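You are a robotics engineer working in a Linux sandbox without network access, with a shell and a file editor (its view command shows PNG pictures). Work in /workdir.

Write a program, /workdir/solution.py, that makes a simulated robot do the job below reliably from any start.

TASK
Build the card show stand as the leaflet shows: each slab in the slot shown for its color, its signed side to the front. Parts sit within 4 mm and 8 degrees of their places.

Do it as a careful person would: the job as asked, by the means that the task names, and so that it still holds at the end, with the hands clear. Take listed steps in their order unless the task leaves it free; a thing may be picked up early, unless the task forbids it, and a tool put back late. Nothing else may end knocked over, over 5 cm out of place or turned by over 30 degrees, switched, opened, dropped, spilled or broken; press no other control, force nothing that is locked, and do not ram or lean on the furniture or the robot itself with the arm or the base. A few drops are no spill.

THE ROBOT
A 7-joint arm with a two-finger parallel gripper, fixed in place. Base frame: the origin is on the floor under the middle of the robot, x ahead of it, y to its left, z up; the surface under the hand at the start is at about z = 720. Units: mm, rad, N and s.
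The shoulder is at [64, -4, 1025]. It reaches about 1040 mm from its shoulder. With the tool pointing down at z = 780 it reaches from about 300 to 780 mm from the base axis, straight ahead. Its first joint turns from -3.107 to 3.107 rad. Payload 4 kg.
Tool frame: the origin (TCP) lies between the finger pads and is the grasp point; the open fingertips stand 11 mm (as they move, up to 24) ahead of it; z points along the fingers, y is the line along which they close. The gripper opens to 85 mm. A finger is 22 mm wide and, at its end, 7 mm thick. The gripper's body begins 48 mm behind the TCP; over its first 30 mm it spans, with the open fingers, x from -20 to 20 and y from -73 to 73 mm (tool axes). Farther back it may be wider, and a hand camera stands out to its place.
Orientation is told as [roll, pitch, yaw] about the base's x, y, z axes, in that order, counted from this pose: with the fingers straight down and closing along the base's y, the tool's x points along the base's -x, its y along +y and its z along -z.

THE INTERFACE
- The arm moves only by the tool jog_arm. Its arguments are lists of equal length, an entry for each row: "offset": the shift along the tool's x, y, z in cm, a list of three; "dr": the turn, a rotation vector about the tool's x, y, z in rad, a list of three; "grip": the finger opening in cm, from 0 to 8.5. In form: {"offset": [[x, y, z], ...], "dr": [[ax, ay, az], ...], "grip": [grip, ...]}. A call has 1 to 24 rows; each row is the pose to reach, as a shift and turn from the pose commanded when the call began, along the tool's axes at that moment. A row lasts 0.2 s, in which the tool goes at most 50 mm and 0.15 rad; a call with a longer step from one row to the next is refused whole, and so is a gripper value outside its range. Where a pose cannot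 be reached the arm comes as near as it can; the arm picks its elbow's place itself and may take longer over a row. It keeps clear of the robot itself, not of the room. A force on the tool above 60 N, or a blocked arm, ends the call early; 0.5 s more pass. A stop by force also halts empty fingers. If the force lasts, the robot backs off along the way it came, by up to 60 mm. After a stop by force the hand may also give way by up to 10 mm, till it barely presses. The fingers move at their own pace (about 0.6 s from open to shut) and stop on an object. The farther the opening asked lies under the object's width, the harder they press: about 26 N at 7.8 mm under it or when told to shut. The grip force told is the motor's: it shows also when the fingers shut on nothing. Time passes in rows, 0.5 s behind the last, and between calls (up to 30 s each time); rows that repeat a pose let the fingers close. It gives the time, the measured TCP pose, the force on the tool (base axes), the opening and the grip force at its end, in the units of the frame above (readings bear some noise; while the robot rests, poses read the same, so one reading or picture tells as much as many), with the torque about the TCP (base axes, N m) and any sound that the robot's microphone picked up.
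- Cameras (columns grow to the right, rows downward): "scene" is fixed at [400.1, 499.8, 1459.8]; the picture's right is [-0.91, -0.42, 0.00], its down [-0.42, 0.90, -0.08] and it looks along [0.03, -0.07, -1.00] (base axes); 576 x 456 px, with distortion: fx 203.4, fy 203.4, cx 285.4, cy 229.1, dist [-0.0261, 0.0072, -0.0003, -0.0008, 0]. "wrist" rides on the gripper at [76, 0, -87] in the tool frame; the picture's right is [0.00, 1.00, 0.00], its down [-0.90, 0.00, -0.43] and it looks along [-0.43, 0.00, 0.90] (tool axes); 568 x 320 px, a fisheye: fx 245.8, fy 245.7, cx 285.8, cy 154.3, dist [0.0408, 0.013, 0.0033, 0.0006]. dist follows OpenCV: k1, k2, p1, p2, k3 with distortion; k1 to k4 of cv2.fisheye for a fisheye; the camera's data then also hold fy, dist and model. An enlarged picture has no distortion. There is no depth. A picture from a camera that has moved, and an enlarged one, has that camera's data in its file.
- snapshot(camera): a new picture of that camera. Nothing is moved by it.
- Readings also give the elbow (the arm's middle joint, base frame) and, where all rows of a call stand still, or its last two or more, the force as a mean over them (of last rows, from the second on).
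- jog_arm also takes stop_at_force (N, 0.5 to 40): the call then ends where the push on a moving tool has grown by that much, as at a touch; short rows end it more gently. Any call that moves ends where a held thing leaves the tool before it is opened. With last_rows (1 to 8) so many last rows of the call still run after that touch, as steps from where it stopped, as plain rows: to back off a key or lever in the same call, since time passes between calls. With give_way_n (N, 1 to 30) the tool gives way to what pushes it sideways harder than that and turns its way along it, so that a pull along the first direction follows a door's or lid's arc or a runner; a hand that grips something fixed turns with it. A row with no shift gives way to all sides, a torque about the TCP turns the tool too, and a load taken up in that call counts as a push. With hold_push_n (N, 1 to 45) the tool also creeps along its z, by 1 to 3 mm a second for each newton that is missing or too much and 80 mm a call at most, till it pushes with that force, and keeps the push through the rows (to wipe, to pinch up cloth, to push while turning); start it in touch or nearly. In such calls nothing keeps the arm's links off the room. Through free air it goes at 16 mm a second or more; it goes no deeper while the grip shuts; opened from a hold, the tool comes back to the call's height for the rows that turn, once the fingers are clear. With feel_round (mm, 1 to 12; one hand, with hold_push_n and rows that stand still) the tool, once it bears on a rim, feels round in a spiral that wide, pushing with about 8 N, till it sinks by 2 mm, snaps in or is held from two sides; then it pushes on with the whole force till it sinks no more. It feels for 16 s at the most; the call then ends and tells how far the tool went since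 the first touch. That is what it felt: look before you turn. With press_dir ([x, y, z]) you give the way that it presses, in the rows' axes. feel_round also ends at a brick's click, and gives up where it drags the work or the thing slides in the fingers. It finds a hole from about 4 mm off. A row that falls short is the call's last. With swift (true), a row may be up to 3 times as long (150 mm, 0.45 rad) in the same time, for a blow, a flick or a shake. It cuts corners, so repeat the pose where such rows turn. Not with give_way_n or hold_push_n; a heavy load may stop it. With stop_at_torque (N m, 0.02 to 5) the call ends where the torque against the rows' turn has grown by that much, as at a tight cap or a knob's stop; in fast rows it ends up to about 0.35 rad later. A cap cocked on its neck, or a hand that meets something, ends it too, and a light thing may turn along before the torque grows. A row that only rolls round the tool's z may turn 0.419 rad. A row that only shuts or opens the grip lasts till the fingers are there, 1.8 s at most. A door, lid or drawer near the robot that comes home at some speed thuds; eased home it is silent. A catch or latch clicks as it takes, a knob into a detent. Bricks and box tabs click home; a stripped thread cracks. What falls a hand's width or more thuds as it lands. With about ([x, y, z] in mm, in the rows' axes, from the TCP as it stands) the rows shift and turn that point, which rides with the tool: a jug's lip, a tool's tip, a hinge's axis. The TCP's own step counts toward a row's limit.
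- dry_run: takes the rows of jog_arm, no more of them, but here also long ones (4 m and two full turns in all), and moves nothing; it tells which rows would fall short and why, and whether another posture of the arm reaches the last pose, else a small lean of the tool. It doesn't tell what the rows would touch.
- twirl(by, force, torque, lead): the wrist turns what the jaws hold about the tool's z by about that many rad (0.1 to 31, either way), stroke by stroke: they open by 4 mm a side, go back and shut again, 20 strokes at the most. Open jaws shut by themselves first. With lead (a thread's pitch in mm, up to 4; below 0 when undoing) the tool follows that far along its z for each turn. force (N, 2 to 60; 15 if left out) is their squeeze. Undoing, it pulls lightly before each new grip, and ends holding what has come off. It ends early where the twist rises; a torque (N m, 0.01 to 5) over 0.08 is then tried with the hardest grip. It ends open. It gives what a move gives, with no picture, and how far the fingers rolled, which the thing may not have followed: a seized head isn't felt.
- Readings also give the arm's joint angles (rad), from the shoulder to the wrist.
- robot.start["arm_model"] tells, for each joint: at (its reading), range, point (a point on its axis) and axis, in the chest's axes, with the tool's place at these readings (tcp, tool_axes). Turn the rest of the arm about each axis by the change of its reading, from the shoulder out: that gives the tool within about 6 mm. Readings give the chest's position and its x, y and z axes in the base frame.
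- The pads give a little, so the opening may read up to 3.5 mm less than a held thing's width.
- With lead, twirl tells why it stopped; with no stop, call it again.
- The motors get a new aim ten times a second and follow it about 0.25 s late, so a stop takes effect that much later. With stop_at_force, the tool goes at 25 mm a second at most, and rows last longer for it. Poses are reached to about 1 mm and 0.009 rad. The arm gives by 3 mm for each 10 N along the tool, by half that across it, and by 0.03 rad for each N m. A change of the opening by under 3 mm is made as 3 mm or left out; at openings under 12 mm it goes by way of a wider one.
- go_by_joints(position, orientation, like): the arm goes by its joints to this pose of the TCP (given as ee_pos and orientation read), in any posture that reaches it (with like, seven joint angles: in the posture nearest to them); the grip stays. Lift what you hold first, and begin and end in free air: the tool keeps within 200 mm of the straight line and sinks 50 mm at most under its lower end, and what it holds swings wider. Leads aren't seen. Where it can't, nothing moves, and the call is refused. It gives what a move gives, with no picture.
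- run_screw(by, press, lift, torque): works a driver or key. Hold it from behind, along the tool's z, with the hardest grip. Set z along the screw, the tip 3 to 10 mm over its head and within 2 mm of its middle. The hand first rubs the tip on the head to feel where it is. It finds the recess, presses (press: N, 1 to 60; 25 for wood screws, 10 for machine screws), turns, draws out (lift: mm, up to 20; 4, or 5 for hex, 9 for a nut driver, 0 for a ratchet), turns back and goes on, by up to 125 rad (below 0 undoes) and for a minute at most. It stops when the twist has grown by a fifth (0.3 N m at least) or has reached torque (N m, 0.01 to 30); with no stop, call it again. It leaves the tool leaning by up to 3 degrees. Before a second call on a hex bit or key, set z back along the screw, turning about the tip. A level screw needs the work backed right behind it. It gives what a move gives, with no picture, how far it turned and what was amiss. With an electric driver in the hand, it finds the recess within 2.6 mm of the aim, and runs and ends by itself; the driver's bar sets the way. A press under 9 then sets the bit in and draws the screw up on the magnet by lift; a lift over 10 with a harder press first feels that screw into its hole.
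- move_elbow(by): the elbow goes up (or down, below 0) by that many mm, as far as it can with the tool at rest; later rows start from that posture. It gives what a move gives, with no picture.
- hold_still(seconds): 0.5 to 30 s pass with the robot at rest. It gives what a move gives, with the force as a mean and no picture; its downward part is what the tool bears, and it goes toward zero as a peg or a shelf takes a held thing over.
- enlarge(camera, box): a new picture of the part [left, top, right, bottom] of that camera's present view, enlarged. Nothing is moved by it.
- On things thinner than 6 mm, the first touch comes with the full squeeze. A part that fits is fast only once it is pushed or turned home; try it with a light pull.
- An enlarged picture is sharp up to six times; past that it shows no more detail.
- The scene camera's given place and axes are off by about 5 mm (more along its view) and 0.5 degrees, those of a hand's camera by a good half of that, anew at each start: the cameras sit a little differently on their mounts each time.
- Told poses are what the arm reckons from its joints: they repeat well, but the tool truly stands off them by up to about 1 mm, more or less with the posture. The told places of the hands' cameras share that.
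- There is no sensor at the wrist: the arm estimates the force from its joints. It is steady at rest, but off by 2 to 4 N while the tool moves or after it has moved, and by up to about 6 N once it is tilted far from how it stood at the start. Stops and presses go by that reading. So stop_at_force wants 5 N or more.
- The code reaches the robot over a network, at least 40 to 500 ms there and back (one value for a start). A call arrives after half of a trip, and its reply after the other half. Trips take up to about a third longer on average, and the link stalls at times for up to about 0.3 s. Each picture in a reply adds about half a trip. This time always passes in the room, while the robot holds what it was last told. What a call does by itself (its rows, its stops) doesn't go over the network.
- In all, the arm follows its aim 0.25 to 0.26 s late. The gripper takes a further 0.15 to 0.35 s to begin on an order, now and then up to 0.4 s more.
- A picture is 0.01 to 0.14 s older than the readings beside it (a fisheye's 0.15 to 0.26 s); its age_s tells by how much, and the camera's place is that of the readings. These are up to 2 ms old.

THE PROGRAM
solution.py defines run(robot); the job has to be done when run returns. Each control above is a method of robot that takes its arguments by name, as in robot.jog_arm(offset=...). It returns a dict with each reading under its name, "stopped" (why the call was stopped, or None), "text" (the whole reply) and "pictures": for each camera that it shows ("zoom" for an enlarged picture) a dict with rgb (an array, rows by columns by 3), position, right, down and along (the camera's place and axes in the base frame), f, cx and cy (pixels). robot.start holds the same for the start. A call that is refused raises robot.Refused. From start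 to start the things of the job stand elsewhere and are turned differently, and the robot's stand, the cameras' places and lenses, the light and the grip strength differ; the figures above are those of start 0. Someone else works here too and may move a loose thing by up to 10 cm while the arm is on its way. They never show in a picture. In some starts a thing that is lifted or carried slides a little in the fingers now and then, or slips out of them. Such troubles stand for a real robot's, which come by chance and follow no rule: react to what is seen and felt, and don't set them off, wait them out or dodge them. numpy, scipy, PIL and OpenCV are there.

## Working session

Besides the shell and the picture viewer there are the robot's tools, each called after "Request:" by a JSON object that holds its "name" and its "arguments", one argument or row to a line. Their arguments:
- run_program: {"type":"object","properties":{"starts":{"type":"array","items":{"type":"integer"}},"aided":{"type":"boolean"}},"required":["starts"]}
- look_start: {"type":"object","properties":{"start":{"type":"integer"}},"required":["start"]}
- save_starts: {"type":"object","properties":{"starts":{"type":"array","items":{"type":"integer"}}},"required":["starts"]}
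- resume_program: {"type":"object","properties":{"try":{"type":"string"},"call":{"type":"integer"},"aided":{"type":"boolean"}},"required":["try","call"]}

Start 0 reads:
time: 0.0
ee_pos: [325.6, 298.8, 1043.9]
orientation: [0.0, 0.0, 0.0]
force: [0.0, 0.0, 0.0]
torque: [0.0, 0.0, 0.0]
width: 85.2
grasp_force: 0.1
joint angles: [0.754, 0.234, -0.112, 1.599, 0.026, 1.311, 2.274]
elbow: [134.1, 62.0, 1434.0]
chest position: [-0.0, 0.0, 1024.9]
chest axes: [[1.0, 0.0, 0.0], [0.0, 1.0, 0.0], [0.0, 0.0, 1.0]]
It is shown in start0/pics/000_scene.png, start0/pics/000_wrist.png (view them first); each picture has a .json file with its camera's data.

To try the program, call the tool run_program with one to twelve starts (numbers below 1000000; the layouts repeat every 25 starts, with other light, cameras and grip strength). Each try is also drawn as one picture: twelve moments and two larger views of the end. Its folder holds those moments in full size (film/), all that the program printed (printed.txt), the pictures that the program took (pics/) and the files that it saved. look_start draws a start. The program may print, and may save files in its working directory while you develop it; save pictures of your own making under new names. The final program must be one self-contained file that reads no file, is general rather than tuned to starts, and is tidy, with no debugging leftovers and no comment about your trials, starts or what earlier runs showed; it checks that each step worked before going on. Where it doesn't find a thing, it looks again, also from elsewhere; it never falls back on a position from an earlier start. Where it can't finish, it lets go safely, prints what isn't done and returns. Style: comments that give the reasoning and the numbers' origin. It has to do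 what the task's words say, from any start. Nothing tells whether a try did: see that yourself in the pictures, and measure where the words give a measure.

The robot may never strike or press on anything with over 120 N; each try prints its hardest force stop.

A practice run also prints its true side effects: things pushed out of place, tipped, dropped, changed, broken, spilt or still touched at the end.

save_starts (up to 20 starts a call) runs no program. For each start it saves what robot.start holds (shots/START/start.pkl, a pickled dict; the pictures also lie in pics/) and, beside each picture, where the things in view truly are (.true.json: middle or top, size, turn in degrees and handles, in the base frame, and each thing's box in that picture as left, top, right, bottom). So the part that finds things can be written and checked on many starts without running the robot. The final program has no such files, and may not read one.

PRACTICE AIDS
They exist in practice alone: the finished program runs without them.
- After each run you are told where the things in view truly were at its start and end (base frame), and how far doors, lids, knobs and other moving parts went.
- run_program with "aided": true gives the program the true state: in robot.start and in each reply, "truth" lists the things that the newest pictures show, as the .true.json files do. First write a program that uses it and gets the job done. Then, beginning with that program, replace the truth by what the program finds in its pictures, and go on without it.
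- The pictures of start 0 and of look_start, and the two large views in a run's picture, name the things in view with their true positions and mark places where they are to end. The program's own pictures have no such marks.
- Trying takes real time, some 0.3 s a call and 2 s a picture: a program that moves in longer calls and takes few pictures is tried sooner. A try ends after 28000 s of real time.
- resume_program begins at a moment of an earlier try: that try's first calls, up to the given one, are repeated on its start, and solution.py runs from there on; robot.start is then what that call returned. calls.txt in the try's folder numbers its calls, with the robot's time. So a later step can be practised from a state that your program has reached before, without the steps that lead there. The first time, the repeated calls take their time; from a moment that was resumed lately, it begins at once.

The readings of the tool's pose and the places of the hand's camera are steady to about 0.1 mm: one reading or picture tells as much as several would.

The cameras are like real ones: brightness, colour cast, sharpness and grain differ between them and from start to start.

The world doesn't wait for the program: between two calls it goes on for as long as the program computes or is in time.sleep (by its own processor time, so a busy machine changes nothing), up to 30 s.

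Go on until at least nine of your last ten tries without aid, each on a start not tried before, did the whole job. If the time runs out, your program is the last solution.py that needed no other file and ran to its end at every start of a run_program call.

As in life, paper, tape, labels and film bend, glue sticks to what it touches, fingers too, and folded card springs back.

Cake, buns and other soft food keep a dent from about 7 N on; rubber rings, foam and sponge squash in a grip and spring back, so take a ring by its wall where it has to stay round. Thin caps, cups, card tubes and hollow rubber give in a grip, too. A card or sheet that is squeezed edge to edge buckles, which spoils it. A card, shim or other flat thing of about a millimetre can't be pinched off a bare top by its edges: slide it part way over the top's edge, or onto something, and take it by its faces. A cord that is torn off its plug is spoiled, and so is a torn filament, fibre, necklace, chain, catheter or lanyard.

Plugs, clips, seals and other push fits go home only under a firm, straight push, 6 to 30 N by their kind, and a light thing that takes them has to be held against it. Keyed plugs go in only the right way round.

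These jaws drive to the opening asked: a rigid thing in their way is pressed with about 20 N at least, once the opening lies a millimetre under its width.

```bash
cd /workdir; ls -laR . | head -50; cat start0/pics/*.json; nproc; python3 -c "import cv2, numpy, scipy; print(cv2.__version__, numpy.__version__, scipy.__version__)"
```

```text
.:
total 16
drwxr-xr-x  4 agent agent 4096 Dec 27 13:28 .
drwxr-xr-x 22 root  root  4096 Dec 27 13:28 ..
drwxr-xr-x  2 agent agent 4096 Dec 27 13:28 pics
drwxr-xr-x  3 agent agent 4096 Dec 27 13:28 start0

./pics:
total 8
drwxr-xr-x 2 agent agent 4096 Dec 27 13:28 .
drwxr-xr-x 4 agent agent 4096 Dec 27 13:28 ..

./start0:
total 12
drwxr-xr-x 3 agent agent 4096 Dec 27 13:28 .
drwxr-xr-x 4 agent agent 4096 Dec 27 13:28 ..
drwxr-xr-x 2 agent agent 4096 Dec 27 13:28 pics

./start0/pics:
total 656
drwxr-xr-x 2 agent agent   4096 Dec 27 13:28 .
drwxr-xr-x 3 agent agent   4096 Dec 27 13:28 ..
-rw-r--r-- 1 agent agent    275 Jan  1  1970 000_scene.json
-rw-r--r-- 1 agent agent 390959 Jan  1  1970 000_scene.png
-rw-r--r-- 1 agent agent    267 Jan  1  1970 000_wrist.json
-rw-r--r-- 1 agent agent 258985 Jan  1  1970 000_wrist.png
{"position": [400.1, 499.8, 1459.8], "right": [-0.907, -0.4211, 0.0], "down": [-0.4197, 0.9042, -0.0794], "along": [0.0334, -0.072, -0.9968], "f": 203.4, "cx": 285.4, "cy": 229.1, "fy": 203.4, "dist": [-0.0261, 0.0072, -0.0003, -0.0008, 0], "model": "radial", "age_s": 0.071}{"position": [248.7, 298.2, 1131.4], "right": [0.0011, 1.0, 0.0018], "down": [0.9024, -0.0018, 0.4307], "along": [0.4307, 0.0011, -0.9024], "f": 245.8, "cx": 285.8, "cy": 154.3, "fy": 245.7, "dist": [0.0408, 0.013, 0.0033, 0.0006], "model": "fisheye", "age_s": 0.233}2
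4.12.0 2.3.5 1.16.1
```

View /workdir/start0/pics/000_scene.png

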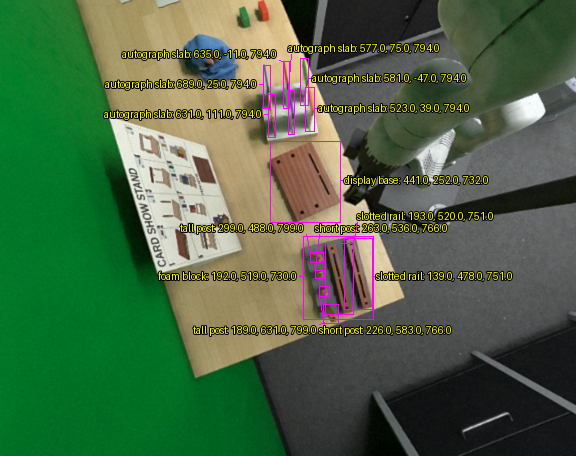

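View /workdir/start0/pics/000_wrist.png

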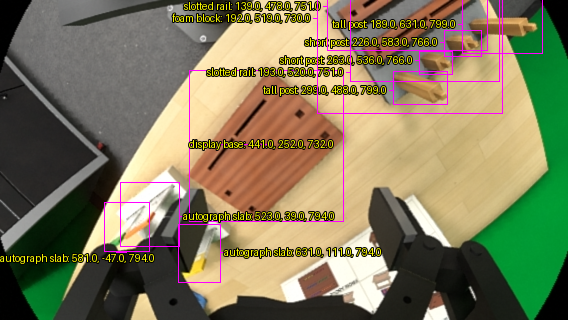

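Request:
{"name": "save_starts", "arguments": {
  "starts": [0,1,2,3,4,5,6,7,8,9,10,11]
}}

```text
shots/0: start.pkl, pics/000_scene.true.json, pics/000_wrist.true.json
shots/1: start.pkl, pics/000_scene.true.json, pics/000_wrist.true.json
shots/2: start.pkl, pics/000_scene.true.json, pics/000_wrist.true.json
shots/3: start.pkl, pics/000_scene.true.json, pics/000_wrist.true.json
shots/4: start.pkl, pics/000_scene.true.json, pics/000_wrist.true.json
shots/5: start.pkl, pics/000_scene.true.json, pics/000_wrist.true.json
shots/6: start.pkl, pics/000_scene.true.json, pics/000_wrist.true.json
shots/7: start.pkl, pics/000_scene.true.json, pics/000_wrist.true.json
shots/8: start.pkl, pics/000_scene.true.json, pics/000_wrist.true.json
shots/9: start.pkl, pics/000_scene.true.json, pics/000_wrist.true.json
shots/10: start.pkl, pics/000_scene.true.json, pics/000_wrist.true.json
shots/11: start.pkl, pics/000_scene.true.json, pics/000_wrist.true.json
```

Request:
{"name": "look_start", "arguments": {
  "start": 1
}}

```text
time: 0.0
ee_pos: [543.3, -19.8, 992.8]
orientation: [0.0, -0.002, 0.0]
force: [0.0, 0.0, 0.0]
torque: [0.0, 0.0, 0.0]
width: 85.2
grasp_force: 0.0
joint angles: [0.435, 0.525, 0.777, 1.461, -0.374, 1.306, -2.772]
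elbow: [258.1, 84.0, 1386.1]
chest position: [0.0, 0.0, 1024.7]
chest axes: [[1.0, 0.0, 0.0], [0.0, 1.0, 0.0], [0.0, 0.0, 1.0]]
pictures: runs/002_start1/pics/000_scene.png, runs/002_start1/pics/000_wrist.png
```

```bash
cd /workdir; cat shots/0/pics/000_scene.true.json; echo; cat shots/0/pics/000_wrist.true.json | head -c 600; echo; ls shots/0/pics; python3 -c "
import pickle
d=pickle.load(open('shots/0/start.pkl','rb'))
for k,v in d.items():
    if k!='pictures': print(k,v)
for c,p in d['pictures'].items():
    print(c,{k:(v if k!='rgb' else v.shape) for k,v in p.items()})
"
```

```text
{"time_s": 0.0, "things": [{"name": "display base", "centre": [441.0, 252.0, 732.0], "size": [250.0, 170.0, 24.0], "yaw": -41.0, "tilt": 0, "foot_top_z": [720.0, 744.0], "box": [270, 141, 340, 222]}, {"name": "short post", "centre": [263.0, 536.0, 766.0], "size": [20.0, 20.0, 83.0], "yaw": -52.0, "tilt": 0, "foot_top_z": [725.0, 808.0], "box": [315, 270, 324, 278]}, {"name": "short post", "centre": [226.0, 583.0, 766.0], "size": [20.0, 20.0, 83.0], "yaw": -52.0, "tilt": 0, "foot_top_z": [725.0, 808.0], "box": [319, 286, 329, 296]}, {"name": "slotted rail", "centre": [139.0, 478.0, 751.0], "size": [238.0, 30.0, 22.0], "yaw": -52.0, "tilt": 0, "foot_top_z": [740.0, 762.0], "box": [344, 238, 372, 309]}, {"name": "tall post", "centre": [299.0, 488.0, 799.0], "size": [20.0, 20.0, 148.0], "yaw": -52.0, "tilt": 0, "foot_top_z": [725.0, 873.0], "box": [310, 252, 323, 262]}, {"name": "tall post", "centre": [189.0, 631.0, 799.0], "size": [20.0, 20.0, 148.0], "yaw": -52.0, "tilt": 0, "foot_top_z": [725.0, 873.0], "box": [323, 304, 338, 323]}, {"name": "slotted rail", "centre": [193.0, 520.0, 751.0], "size": [238.0, 30.0, 22.0], "yaw": -52.0, "tilt": 0, "foot_top_z": [740.0, 762.0], "box": [325,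 243, 353, 314]}, {"name": "autograph slab", "centre": [635.0, -11.0, 794.0], "size": [80.0, 6.0, 136.0], "yaw": -56.0, "tilt": 0, "foot_top_z": [726.0, 862.0], "box": [283, 61, 289, 108]}, {"name": "autograph slab", "centre": [631.0, 111.0, 794.0], "size": [80.0, 6.0, 136.0], "yaw": 124.0, "tilt": 0, "foot_top_z": [726.0, 862.0], "box": [268, 94, 275, 137]}, {"name": "autograph slab", "centre": [581.0, -47.0, 794.0], "size": [80.0, 6.0, 136.0], "yaw": 124.0, "tilt": 0, "foot_top_z": [726.0, 862.0], "box": [300, 58, 308, 105]}, {"name": "autograph slab", "centre": [689.0, 25.0, 794.0], "size": [80.0, 6.0, 136.0], "yaw": -56.0, "tilt": 0, "foot_top_z": [726.0, 862.0], "box": [263, 65, 270, 108]}, {"name": "autograph slab", "centre": [523.0, 39.0, 794.0], "size": [80.0, 6.0, 136.0], "yaw": -56.0, "tilt": 0, "foot_top_z": [726.0, 862.0], "box": [305, 87, 314, 131]}, {"name": "autograph slab", "centre": [577.0, 75.0, 794.0], "size": [80.0, 6.0, 136.0], "yaw": -56.0, "tilt": 0, "foot_top_z": [726.0, 862.0], "box": [288, 90, 294, 134]}, {"name": "foam block", "centre": [192.0, 519.0, 730.0], "size": [256.0, 190.0, 20.0], "yaw": -52.0, "tilt": 0, "foot_top_z": [720.0, 740.0], "box": [303, 236, 373, 319]}]}
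{"time_s": 0.0, "things": [{"name": "display base", "centre": [441.0, 252.0, 732.0], "size": [250.0, 170.0, 24.0], "yaw": -41.0, "tilt": 0, "foot_top_z": [720.0, 744.0], "box": [189, 70, 343, 221]}, {"name": "short post", "centre": [263.0, 536.0, 766.0], "size": [20.0, 20.0, 83.0], "yaw": -52.0, "tilt": 0, "foot_top_z": [725.0, 808.0], "box": [419, 51, 452, 74]}, {"name": "short post", "centre": [226.0, 583.0, 766.0], "size": [20.0, 20.0, 83.0], "yaw": -52.0, "tilt": 0, "foot_top_z": [725.0, 808.0], "box": [444, 30, 481, 56]}, {"name": "slotted rail", "centre": [139.0, 478.0, 751.0], "size": [
000_scene.json
000_scene.png
000_scene.true.json
000_wrist.json
000_wrist.png
000_wrist.true.json
stopped None
text time: 0.0
ee_pos: [325.6, 298.8, 1043.9]
orientation: [0.0, 0.0, 0.0]
force: [0.0, 0.0, 0.0]
torque: [0.0, 0.0, 0.0]
width: 85.2
grasp_force: 0.1
joint angles: [0.754, 0.234, -0.112, 1.599, 0.026, 1.311, 2.274]
elbow: [134.1, 62.0, 1434.0]
chest position: [-0.0, 0.0, 1024.9]
chest axes: [[1.0, 0.0, 0.0], [0.0, 1.0, 0.0], [0.0, 0.0, 1.0]]
time 0.0
ee_pos [325.6, 298.8, 1043.9]
orientation [0.0, 0.0, 0.0]
force [0.0, 0.0, 0.0]
torque [0.0, 0.0, 0.0]
width 85.2
grasp_force 0.1
joint angles [0.754, 0.234, -0.112, 1.599, 0.026, 1.311, 2.274]
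elbow [134.1, 62.0, 1434.0]
chest position [-0.0, 0.0, 1024.9]
chest axes [[1.0, 0.0, 0.0], [0.0, 1.0, 0.0], [0.0, 0.0, 1.0]]
arm_model {'at': [0.75328, 0.2344, -0.111, 1.59837, 0.02653, 1.31057, 2.27364], 'range': [[-3.05433, 3.05433], [-2.19911, 2.19911], [-3.05433, 3.05433], [0.03491, 2.53073], [-3.05433, 3.05433], [-2.04204, 2.04204], [-3.05433, 3.05433]], 'point': [[60.0, 0.0, -128.4], [63.7, -3.9, 0.0], [103.7, 24.8, 204.6], [134.5, 62.4, 409.4], [259.8, 220.3, 355.9], [325.8, 298.5, 328.6], [325.7, 298.6, 161.2]], 'axis': [[0.0, 0.0, 1.0], [-0.684, 0.7295, 0.0], [-0.1694, -0.1589, -0.9727], [-0.7584, 0.6512, 0.0257], [-0.6245, -0.7374, 0.2575], [-0.7631, 0.6463, 0.0001], [0.0001, 0.0001, 1.0]], 'slides': [False, False, False, False, False, False, False], 'tcp': [325.7, 298.6, 19.1], 'tool_axes': [[-1.0, -0.0002, 0.0001], [-0.0002, 1.0, -0.0001], [-0.0001, -0.0001, -1.0]]}
scene {'position': array([ 400.1,  499.8, 1459.8]), 'right': array([-0.907 , -0.4211,  0.    ]), 'down': array([-0.4197,  0.9042, -0.0794]), 'along': array([ 0.0334, -0.072 , -0.9968]), 'f': 203.4, 'cx': 285.4, 'cy': 229.1, 'fy': 203.4, 'dist': array([-0.0261,  0.0072, -0.0003, -0.0008,  0.    ]), 'model': 'radial', 'age_s': 0.071, 'rgb': (456, 576, 3)}
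wrist {'position': array([ 248.7,  298.2, 1131.4]), 'right': array([0.0011, 1.    , 0.0018]), 'down': array([ 0.9024, -0.0018,  0.4307]), 'along': array([ 0.4307,  0.0011, -0.9024]), 'f': 245.8, 'cx': 285.8, 'cy': 154.3, 'fy': 245.7, 'dist': array([0.0408, 0.013 , 0.0033, 0.0006]), 'model': 'fisheye', 'age_s': 0.233, 'rgb': (320, 568, 3)}
```

View /workdir/runs/002_start1/pics/000_scene.png

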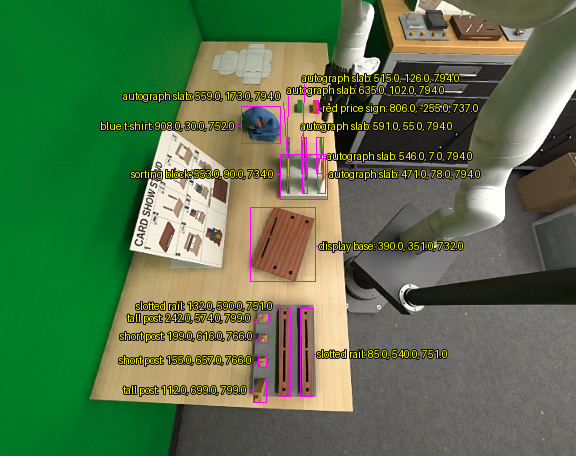

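View /workdir/runs/002_start1/pics/000_wrist.png

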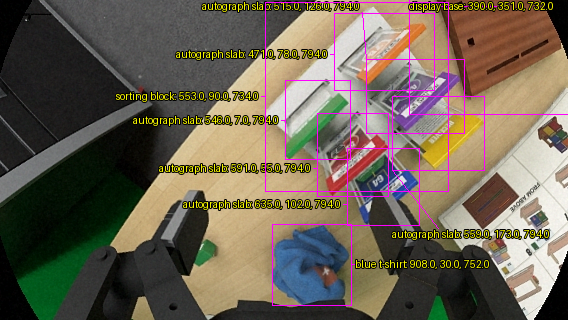

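```bash
cd /workdir; cat > montage.py <<'E'
import sys, cv2, numpy as np
out=sys.argv[1]; cols=int(sys.argv[2]); fs=sys.argv[3:]
ims=[cv2.imread(f) for f in fs]
h=max(i.shape[0] for i in ims); w=max(i.shape[1] for i in ims)
rows=(len(ims)+cols-1)//cols
M=np.zeros((rows*h,cols*w,3),np.uint8)
for k,i in enumerate(ims):
    M[k//cols*h:k//cols*h+i.shape[0],k%cols*w:k%cols*w+i.shape[1]]=i
cv2.imwrite(out,M)
E
python3 montage.py pics/m.png 3 $(for i in 0 1 2 3 4 5 6 7 8 9 10 11; do echo shots/$i/pics/000_scene.png; done)
cat > solution.py <<'E'
import numpy as np
def run(robot):
    r=robot.enlarge(camera="scene", box=[120,120,250,280])
    print(r['text']); print({k:(v if k!='rgb' else v.shape) for k,v in r['pictures']['zoom'].items()})
    r=robot.enlarge(camera="scene", box=[140,120,240,200])
    r=robot.enlarge(camera="scene", box=[125,190,225,270])
    r=robot.enlarge(camera="scene", box=[240,195,335,290])
    r=robot.enlarge(camera="scene", box=[235,295,335,410])
    r=robot.enlarge(camera="scene", box=[260,120,350,210])
    r=robot.enlarge(camera="wrist", box=[260,0,500,240])
    print(r['text']); print({k:(v if k!='rgb' else v.shape) for k,v in r['pictures']['zoom'].items()})
    print(robot.start.get('truth'))
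    print([m for m in dir(robot) if not m.startswith('_')])
E
```

```text
(no output)
```

Request:
{"name": "run_program", "arguments": {
  "starts": [1],
  "aided": true
}}

```text
start 1: the program ran to its end; ended at 5 s after 7 calls; force stops 0; side effects: none; picture: runs/003_start1/film.png
truly, at the start (base frame, mm): display base middle [390.0, 351.0, 732.0], turned 118.0 degrees; short post middle [199.0, 616.0, 766.0], turned -44.0 degrees; short post middle [155.0, 657.0, 766.0], turned -44.0 degrees; slotted rail middle [85.0, 540.0, 751.0], turned -44.0 degrees; tall post middle [242.0, 574.0, 799.0], turned -44.0 degrees; tall post middle [112.0, 699.0, 799.0], turned -44.0 degrees; slotted rail middle [132.0, 590.0, 751.0], turned -44.0 degrees; autograph slab middle [591.0, 55.0, 794.0], turned -43.0 degrees; autograph slab middle [559.0, 173.0, 794.0], turned 137.0 degrees; autograph slab middle [546.0, 7.0, 794.0], turned 137.0 degrees; autograph slab middle [635.0, 102.0, 794.0], turned -43.0 degrees; autograph slab middle [471.0, 78.0, 794.0], turned -43.0 degrees; autograph slab middle [515.0, 126.0, 794.0], turned -43.0 degrees; sorting block middle [553.0, 90.0, 734.0], turned -43.0 degrees; red price sign middle [806.0, -255.0, 737.0], turned -45.0 degrees; blue t-shirt middle [908.0, 30.0, 752.0], its own corners (two of the hem, then the upper outer ends) [[855.0, -29.0, 721.0], [900.0, 28.0, 721.0], [1012.0, -5.0, 721.0], [815.0, 46.0, 721.0]], the middle of its top edge [983.0, 73.0, 725.0], 21% lying open
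truly, at the end (base frame, mm): display base middle [390.0, 351.0, 732.0], turned 118.0 degrees; short post middle [199.0, 616.0, 766.0], turned -44.0 degrees; short post middle [155.0, 657.0, 766.0], turned -44.0 degrees; slotted rail middle [85.0, 540.0, 751.0], turned -44.0 degrees; tall post middle [242.0, 574.0, 799.0], turned -44.0 degrees; tall post middle [112.0, 699.0, 799.0], turned -44.0 degrees; slotted rail middle [132.0, 590.0, 751.0], turned -44.0 degrees; autograph slab middle [591.0, 55.0, 794.0], turned -43.0 degrees; autograph slab middle [559.0, 173.0, 794.0], turned 137.0 degrees; autograph slab middle [546.0, 7.0, 794.0], turned 137.0 degrees; autograph slab middle [635.0, 102.0, 794.0], turned -43.0 degrees; autograph slab middle [471.0, 78.0, 794.0], turned -43.0 degrees; autograph slab middle [515.0, 126.0, 794.0], turned -43.0 degrees; sorting block middle [553.0, 90.0, 734.0], turned -43.0 degrees; red price sign middle [806.0, -255.0, 737.0], turned -45.0 degrees; blue t-shirt middle [908.0, 30.0, 752.0], its own corners (two of the hem, then the upper outer ends) [[855.0, -29.0, 721.0], [900.0, 28.0, 721.0], [1012.0, -5.0, 721.0], [815.0, 46.0, 721.0]], the middle of its top edge [983.0, 73.0, 725.0], 21% lying open
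, 3)}
[{'name': 'display base', 'centre': [390.0, 351.0, 732.0], 'size': [250.0, 170.0, 24.0], 'yaw': 118.0, 'tilt': 0, 'foot_top_z': [720.0, 744.0]}, {'name': 'short post', 'centre': [199.0, 616.0, 766.0], 'size': [20.0, 20.0, 83.0], 'yaw': -44.0, 'tilt': 0, 'foot_top_z': [725.0, 808.0]}, {'name': 'short post', 'centre': [155.0, 657.0, 766.0], 'size': [20.0, 20.0, 83.0], 'yaw': -44.0, 'tilt': 0, 'foot_top_z': [725.0, 808.0]}, {'name': 'slotted rail', 'centre': [85.0, 540.0, 751.0], 'size': [238.0, 30.0, 22.0], 'yaw': -44.0, 'tilt': 0, 'foot_top_z': [740.0, 762.0]}, {'name': 'tall post', 'centre': [242.0, 574.0, 799.0], 'size': [20.0, 20.0, 148.0], 'yaw': -44.0, 'tilt': 0, 'foot_top_z': [725.0, 873.0]}, {'name': 'tall post', 'centre': [112.0, 699.0, 799.0], 'size': [20.0, 20.0, 148.0], 'yaw': -44.0, 'tilt': 0, 'foot_top_z': [725.0, 873.0]}, {'name': 'slotted rail', 'centre': [132.0, 590.0, 751.0], 'size': [238.0, 30.0, 22.0], 'yaw': -44.0, 'tilt': 0, 'foot_top_z': [740.0, 762.0]}, {'name': 'autograph slab', 'centre': [591.0, 55.0, 794.0], 'size': [80.0, 6.0, 136.0], 'yaw': -43.0, 'tilt': 0, 'foot_top_z': [726.0, 862.0]}, {'name': 'autograph slab', 'centre': [559.0, 173.0, 794.0], 'size': [80.0, 6.0, 136.0], 'yaw': 137.0, 'tilt': 0, 'foot_top_z': [726.0, 862.0]}, {'name': 'autograph slab', 'centre': [546.0, 7.0, 794.0], 'size': [80.0, 6.0, 136.0], 'yaw': 137.0, 'tilt': 0, 'foot_top_z': [726.0, 862.0]}, {'name': 'autograph slab', 'centre': [635.0, 102.0, 794.0], 'size': [80.0, 6.0, 136.0], 'yaw': -43.0, 'tilt': 0, 'foot_top_z': [726.0, 862.0]}, {'name': 'autograph slab', 'centre': [471.0, 78.0, 794.0], 'size': [80.0, 6.0, 136.0], 'yaw': -43.0, 'tilt': 0, 'foot_top_z': [726.0, 862.0]}, {'name': 'autograph slab', 'centre': [515.0, 126.0, 794.0], 'size': [80.0, 6.0, 136.0], 'yaw':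 -43.0, 'tilt': 0, 'foot_top_z': [726.0, 862.0]}, {'name': 'sorting block', 'centre': [553.0, 90.0, 734.0], 'size': [210.0, 190.0, 28.0], 'yaw': -43.0, 'tilt': 0, 'foot_top_z': [720.0, 748.0]}, {'name': 'red price sign', 'centre': [806.0, -255.0, 737.0], 'size': [54.0, 26.0, 34.0], 'yaw': -45.0, 'tilt': 0, 'foot_top_z': [720.0, 754.0]}, {'name': 'blue t-shirt', 'centre': [908.0, 30.0, 752.0], 'corners': [[800.0, -5.0, 724.0], [1025.0, -20.0, 728.0], [1009.0, 68.0, 722.0], [787.0, 50.0, 723.0]], 'top_z': 831.0, 'own_corners': [[855.0, -29.0, 721.0], [900.0, 28.0, 721.0], [1012.0, -5.0, 721.0], [815.0, 46.0, 721.0]], 'lies_open': 0.21, 'neck': [983.0, 73.0, 725.0]}]
['Refused', 'start']
```

View /workdir/pics/m.png

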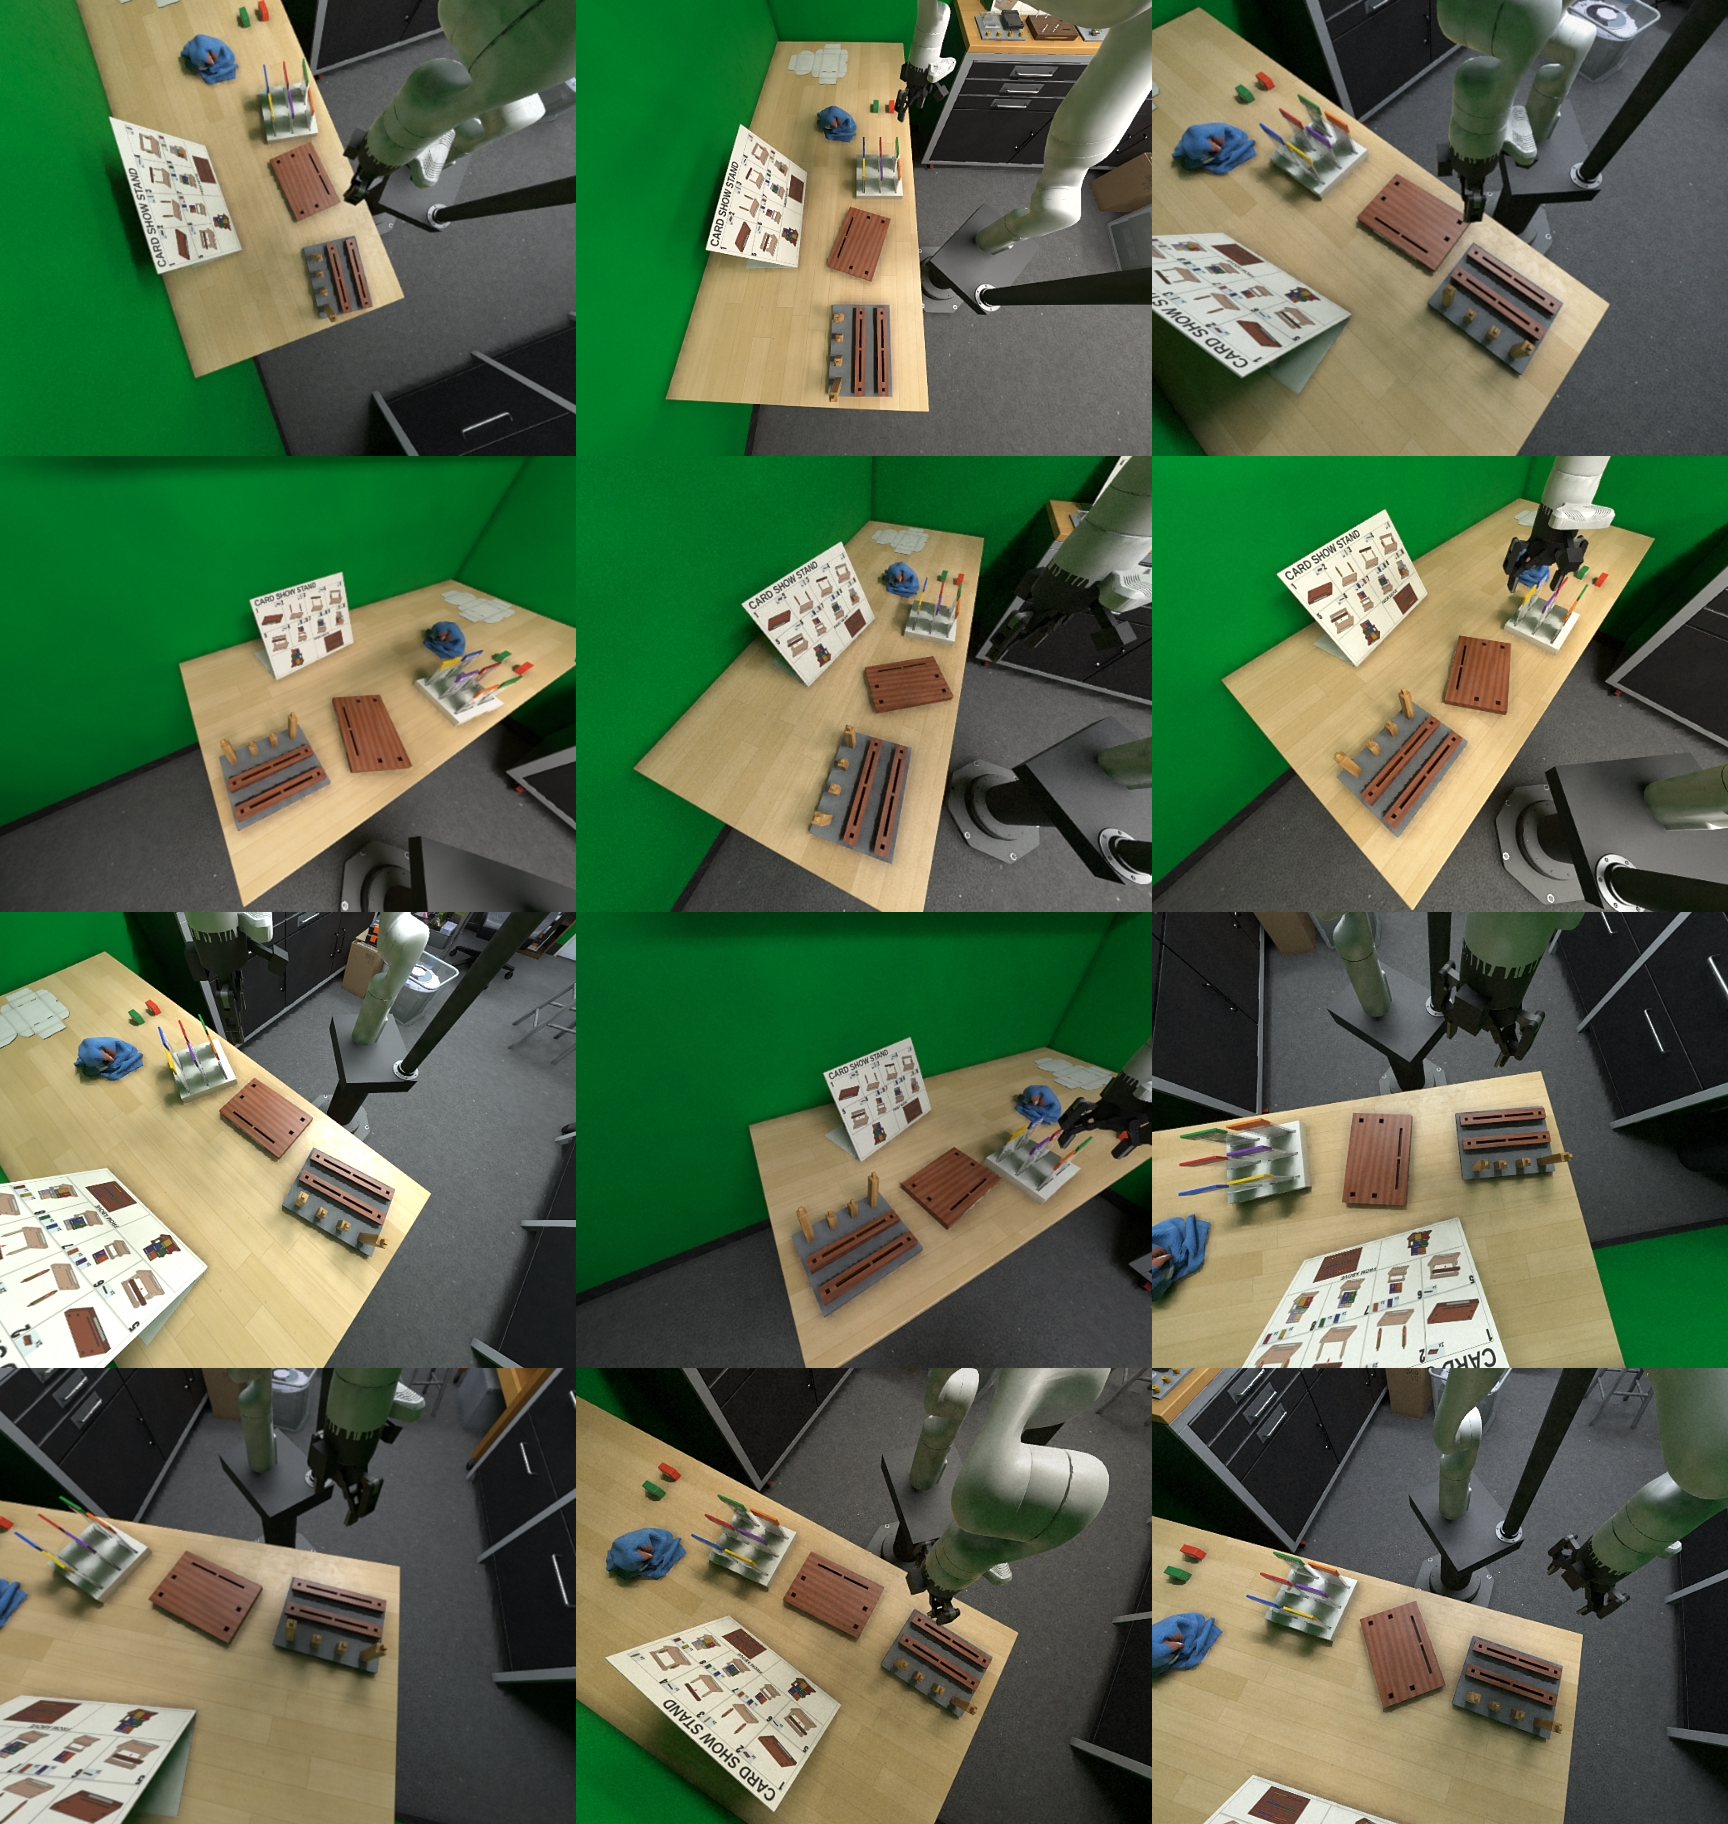

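```bash
cd /workdir; ls -la runs/003_start1 runs/003_start1/pics; cat runs/003_start1/printed.txt | head -40; cat runs/003_start1/calls.txt
```

```text
runs/003_start1:
total 856
drwxr-xr-x 4 agent agent   4096 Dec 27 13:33 .
drwxr-xr-x 4 agent agent   4096 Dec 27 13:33 ..
-rw-r--r-- 1 agent agent    112 Jan  1  1970 calls.txt
drwxr-xr-x 2 agent agent   4096 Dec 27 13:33 film
-rw-r--r-- 1 agent agent 847734 Jan  1  1970 film.png
drwxr-xr-x 2 agent agent   4096 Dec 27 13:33 pics
-rw-r--r-- 1 agent agent   3110 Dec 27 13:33 printed.txt
-rw-r--r-- 1 agent agent    748 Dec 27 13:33 solution.py

runs/003_start1/pics:
total 3280
drwxr-xr-x 2 agent agent   4096 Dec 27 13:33 .
drwxr-xr-x 4 agent agent   4096 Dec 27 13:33 ..
-rw-r--r-- 1 agent agent    277 Jan  1  1970 000_scene.json
-rw-r--r-- 1 agent agent 360646 Jan  1  1970 000_scene.png
-rw-r--r-- 1 agent agent    267 Jan  1  1970 000_wrist.json
-rw-r--r-- 1 agent agent 326939 Jan  1  1970 000_wrist.png
-rw-r--r-- 1 agent agent    196 Jan  1  1970 001_zoom.json
-rw-r--r-- 1 agent agent 366032 Jan  1  1970 001_zoom.png
-rw-r--r-- 1 agent agent    198 Jan  1  1970 002_zoom.json
-rw-r--r-- 1 agent agent 362968 Jan  1  1970 002_zoom.png
-rw-r--r-- 1 agent agent    198 Jan  1  1970 003_zoom.json
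-rw-r--r-- 1 agent agent 381464 Jan  1  1970 003_zoom.png
-rw-r--r-- 1 agent agent    197 Jan  1  1970 004_zoom.json
-rw-r--r-- 1 agent agent 300434 Jan  1  1970 004_zoom.png
-rw-r--r-- 1 agent agent    198 Jan  1  1970 005_zoom.json
-rw-r--r-- 1 agent agent 298072 Jan  1  1970 005_zoom.png
-rw-r--r-- 1 agent agent    198 Jan  1  1970 006_zoom.json
-rw-r--r-- 1 agent agent 323943 Jan  1  1970 006_zoom.png
-rw-r--r-- 1 agent agent    191 Jan  1  1970 007_zoom.json
-rw-r--r-- 1 agent agent 573071 Jan  1  1970 007_zoom.png
2.79 times; it has an f, cx and cy of its own
{'position': array([ 221. ,  499.2, 1460. ]), 'right': array([-0.6837, -0.7298,  0.    ]), 'down': array([-0.6814,  0.6383, -0.3582]), 'along': array([ 0.2614, -0.2449, -0.9337]), 'f': 562.0, 'cx': 572.3, 'cy': 309.9, 'age_s': 0.12, 'rgb': (454, 576, 3)}
1.63 times; it has an f, cx and cy of its own
{'position': array([ 466.3,  -19.5, 1080.1]), 'right': array([6.e-04, 1.e+00, 4.e-04]), 'down': array([ 9.017e-01, -7.000e-04,  4.324e-01]), 'along': array([ 4.324e-01,  1.000e-04, -9.017e-01]), 'f': 399.9, 'cx': 47.4, 'cy': 377.8, 'age_s': 0.24, 'rgb': (568, 568, 3)}
[{'name': 'display base', 'centre': [390.0, 351.0, 732.0], 'size': [250.0, 170.0, 24.0], 'yaw': 118.0, 'tilt': 0, 'foot_top_z': [720.0, 744.0]}, {'name': 'short post', 'centre': [199.0, 616.0, 766.0], 'size': [20.0, 20.0, 83.0], 'yaw': -44.0, 'tilt': 0, 'foot_top_z': [725.0, 808.0]}, {'name': 'short post', 'centre': [155.0, 657.0, 766.0], 'size': [20.0, 20.0, 83.0], 'yaw': -44.0, 'tilt': 0, 'foot_top_z': [725.0, 808.0]}, {'name': 'slotted rail', 'centre': [85.0, 540.0, 751.0], 'size': [238.0, 30.0, 22.0], 'yaw': -44.0, 'tilt': 0, 'foot_top_z': [740.0, 762.0]}, {'name': 'tall post', 'centre': [242.0, 574.0, 799.0], 'size': [20.0, 20.0, 148.0], 'yaw': -44.0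, 'tilt': 0, 'foot_top_z': [725.0, 873.0]}, {'name': 'tall post', 'centre': [112.0, 699.0, 799.0], 'size': [20.0, 20.0, 148.0], 'yaw': -44.0, 'tilt': 0, 'foot_top_z': [725.0, 873.0]}, {'name': 'slotted rail', 'centre': [132.0, 590.0, 751.0], 'size': [238.0, 30.0, 22.0], 'yaw': -44.0, 'tilt': 0, 'foot_top_z': [740.0, 762.0]}, {'name': 'autograph slab', 'centre': [591.0, 55.0, 794.0], 'size': [80.0, 6.0, 136.0], 'yaw': -43.0, 'tilt': 0, 'foot_top_z': [726.0, 862.0]}, {'name': 'autograph slab', 'centre': [559.0, 173.0, 794.0], 'size': [80.0, 6.0, 136.0], 'yaw': 137.0, 'tilt': 0, 'foot_top_z': [726.0, 862.0]}, {'name': 'autograph slab', 'centre': [546.0, 7.0, 794.0], 'size': [80.0, 6.0, 136.0], 'yaw': 137.0, 'tilt': 0, 'foot_top_z': [726.0, 862.0]}, {'name': 'autograph slab', 'centre': [635.0, 102.0, 794.0], 'size': [80.0, 6.0, 136.0], 'yaw': -43.0, 'tilt': 0, 'foot_top_z': [726.0, 862.0]}, {'name': 'autograph slab', 'centre': [471.0, 78.0, 794.0], 'size': [80.0, 6.0, 136.0], 'yaw': -43.0, 'tilt': 0, 'foot_top_z': [726.0, 862.0]}, {'name': 'autograph slab', 'centre': [515.0, 126.0, 794.0], 'size': [80.0, 6.0, 136.0], 'yaw': -43.0, 'tilt': 0, 'foot_top_z': [726.0, 862.0]}, {'name': 'sorting block', 'centre': [553.0, 90.0, 734.0], 'size': [210.0, 190.0, 28.0], 'yaw': -43.0, 'tilt': 0, 'foot_top_z': [720.0, 748.0]}, {'name': 'red price sign', 'centre': [806.0, -255.0, 737.0], 'size': [54.0, 26.0, 34.0], 'yaw': -45.0, 'tilt': 0, 'foot_top_z': [720.0, 754.0]}, {'name': 'blue t-shirt', 'centre': [908.0, 30.0, 752.0], 'corners': [[800.0, -5.0, 724.0], [1025.0, -20.0, 728.0], [1009.0, 68.0, 722.0], [787.0, 50.0, 723.0]], 'top_z': 831.0, 'own_corners': [[855.0, -29.0, 721.0], [900.0, 28.0, 721.0], [1012.0, -5.0, 721.0], [815.0, 46.0, 721.0]], 'lies_open': 0.21, 'neck': [983.0, 73.0,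 725.0]}]
['Refused', 'start']
1 0.2 s enlarge
2 0.9 s enlarge
3 1.6 s enlarge
4 2.3 s enlarge
5 3.0 s enlarge
6 3.6 s enlarge
7 4.2 s enlarge
```

```bash
cd /workdir; python3 montage.py pics/m.png 3 runs/003_start1/pics/00[1-6]_zoom.png
```

```text
(no output)
```

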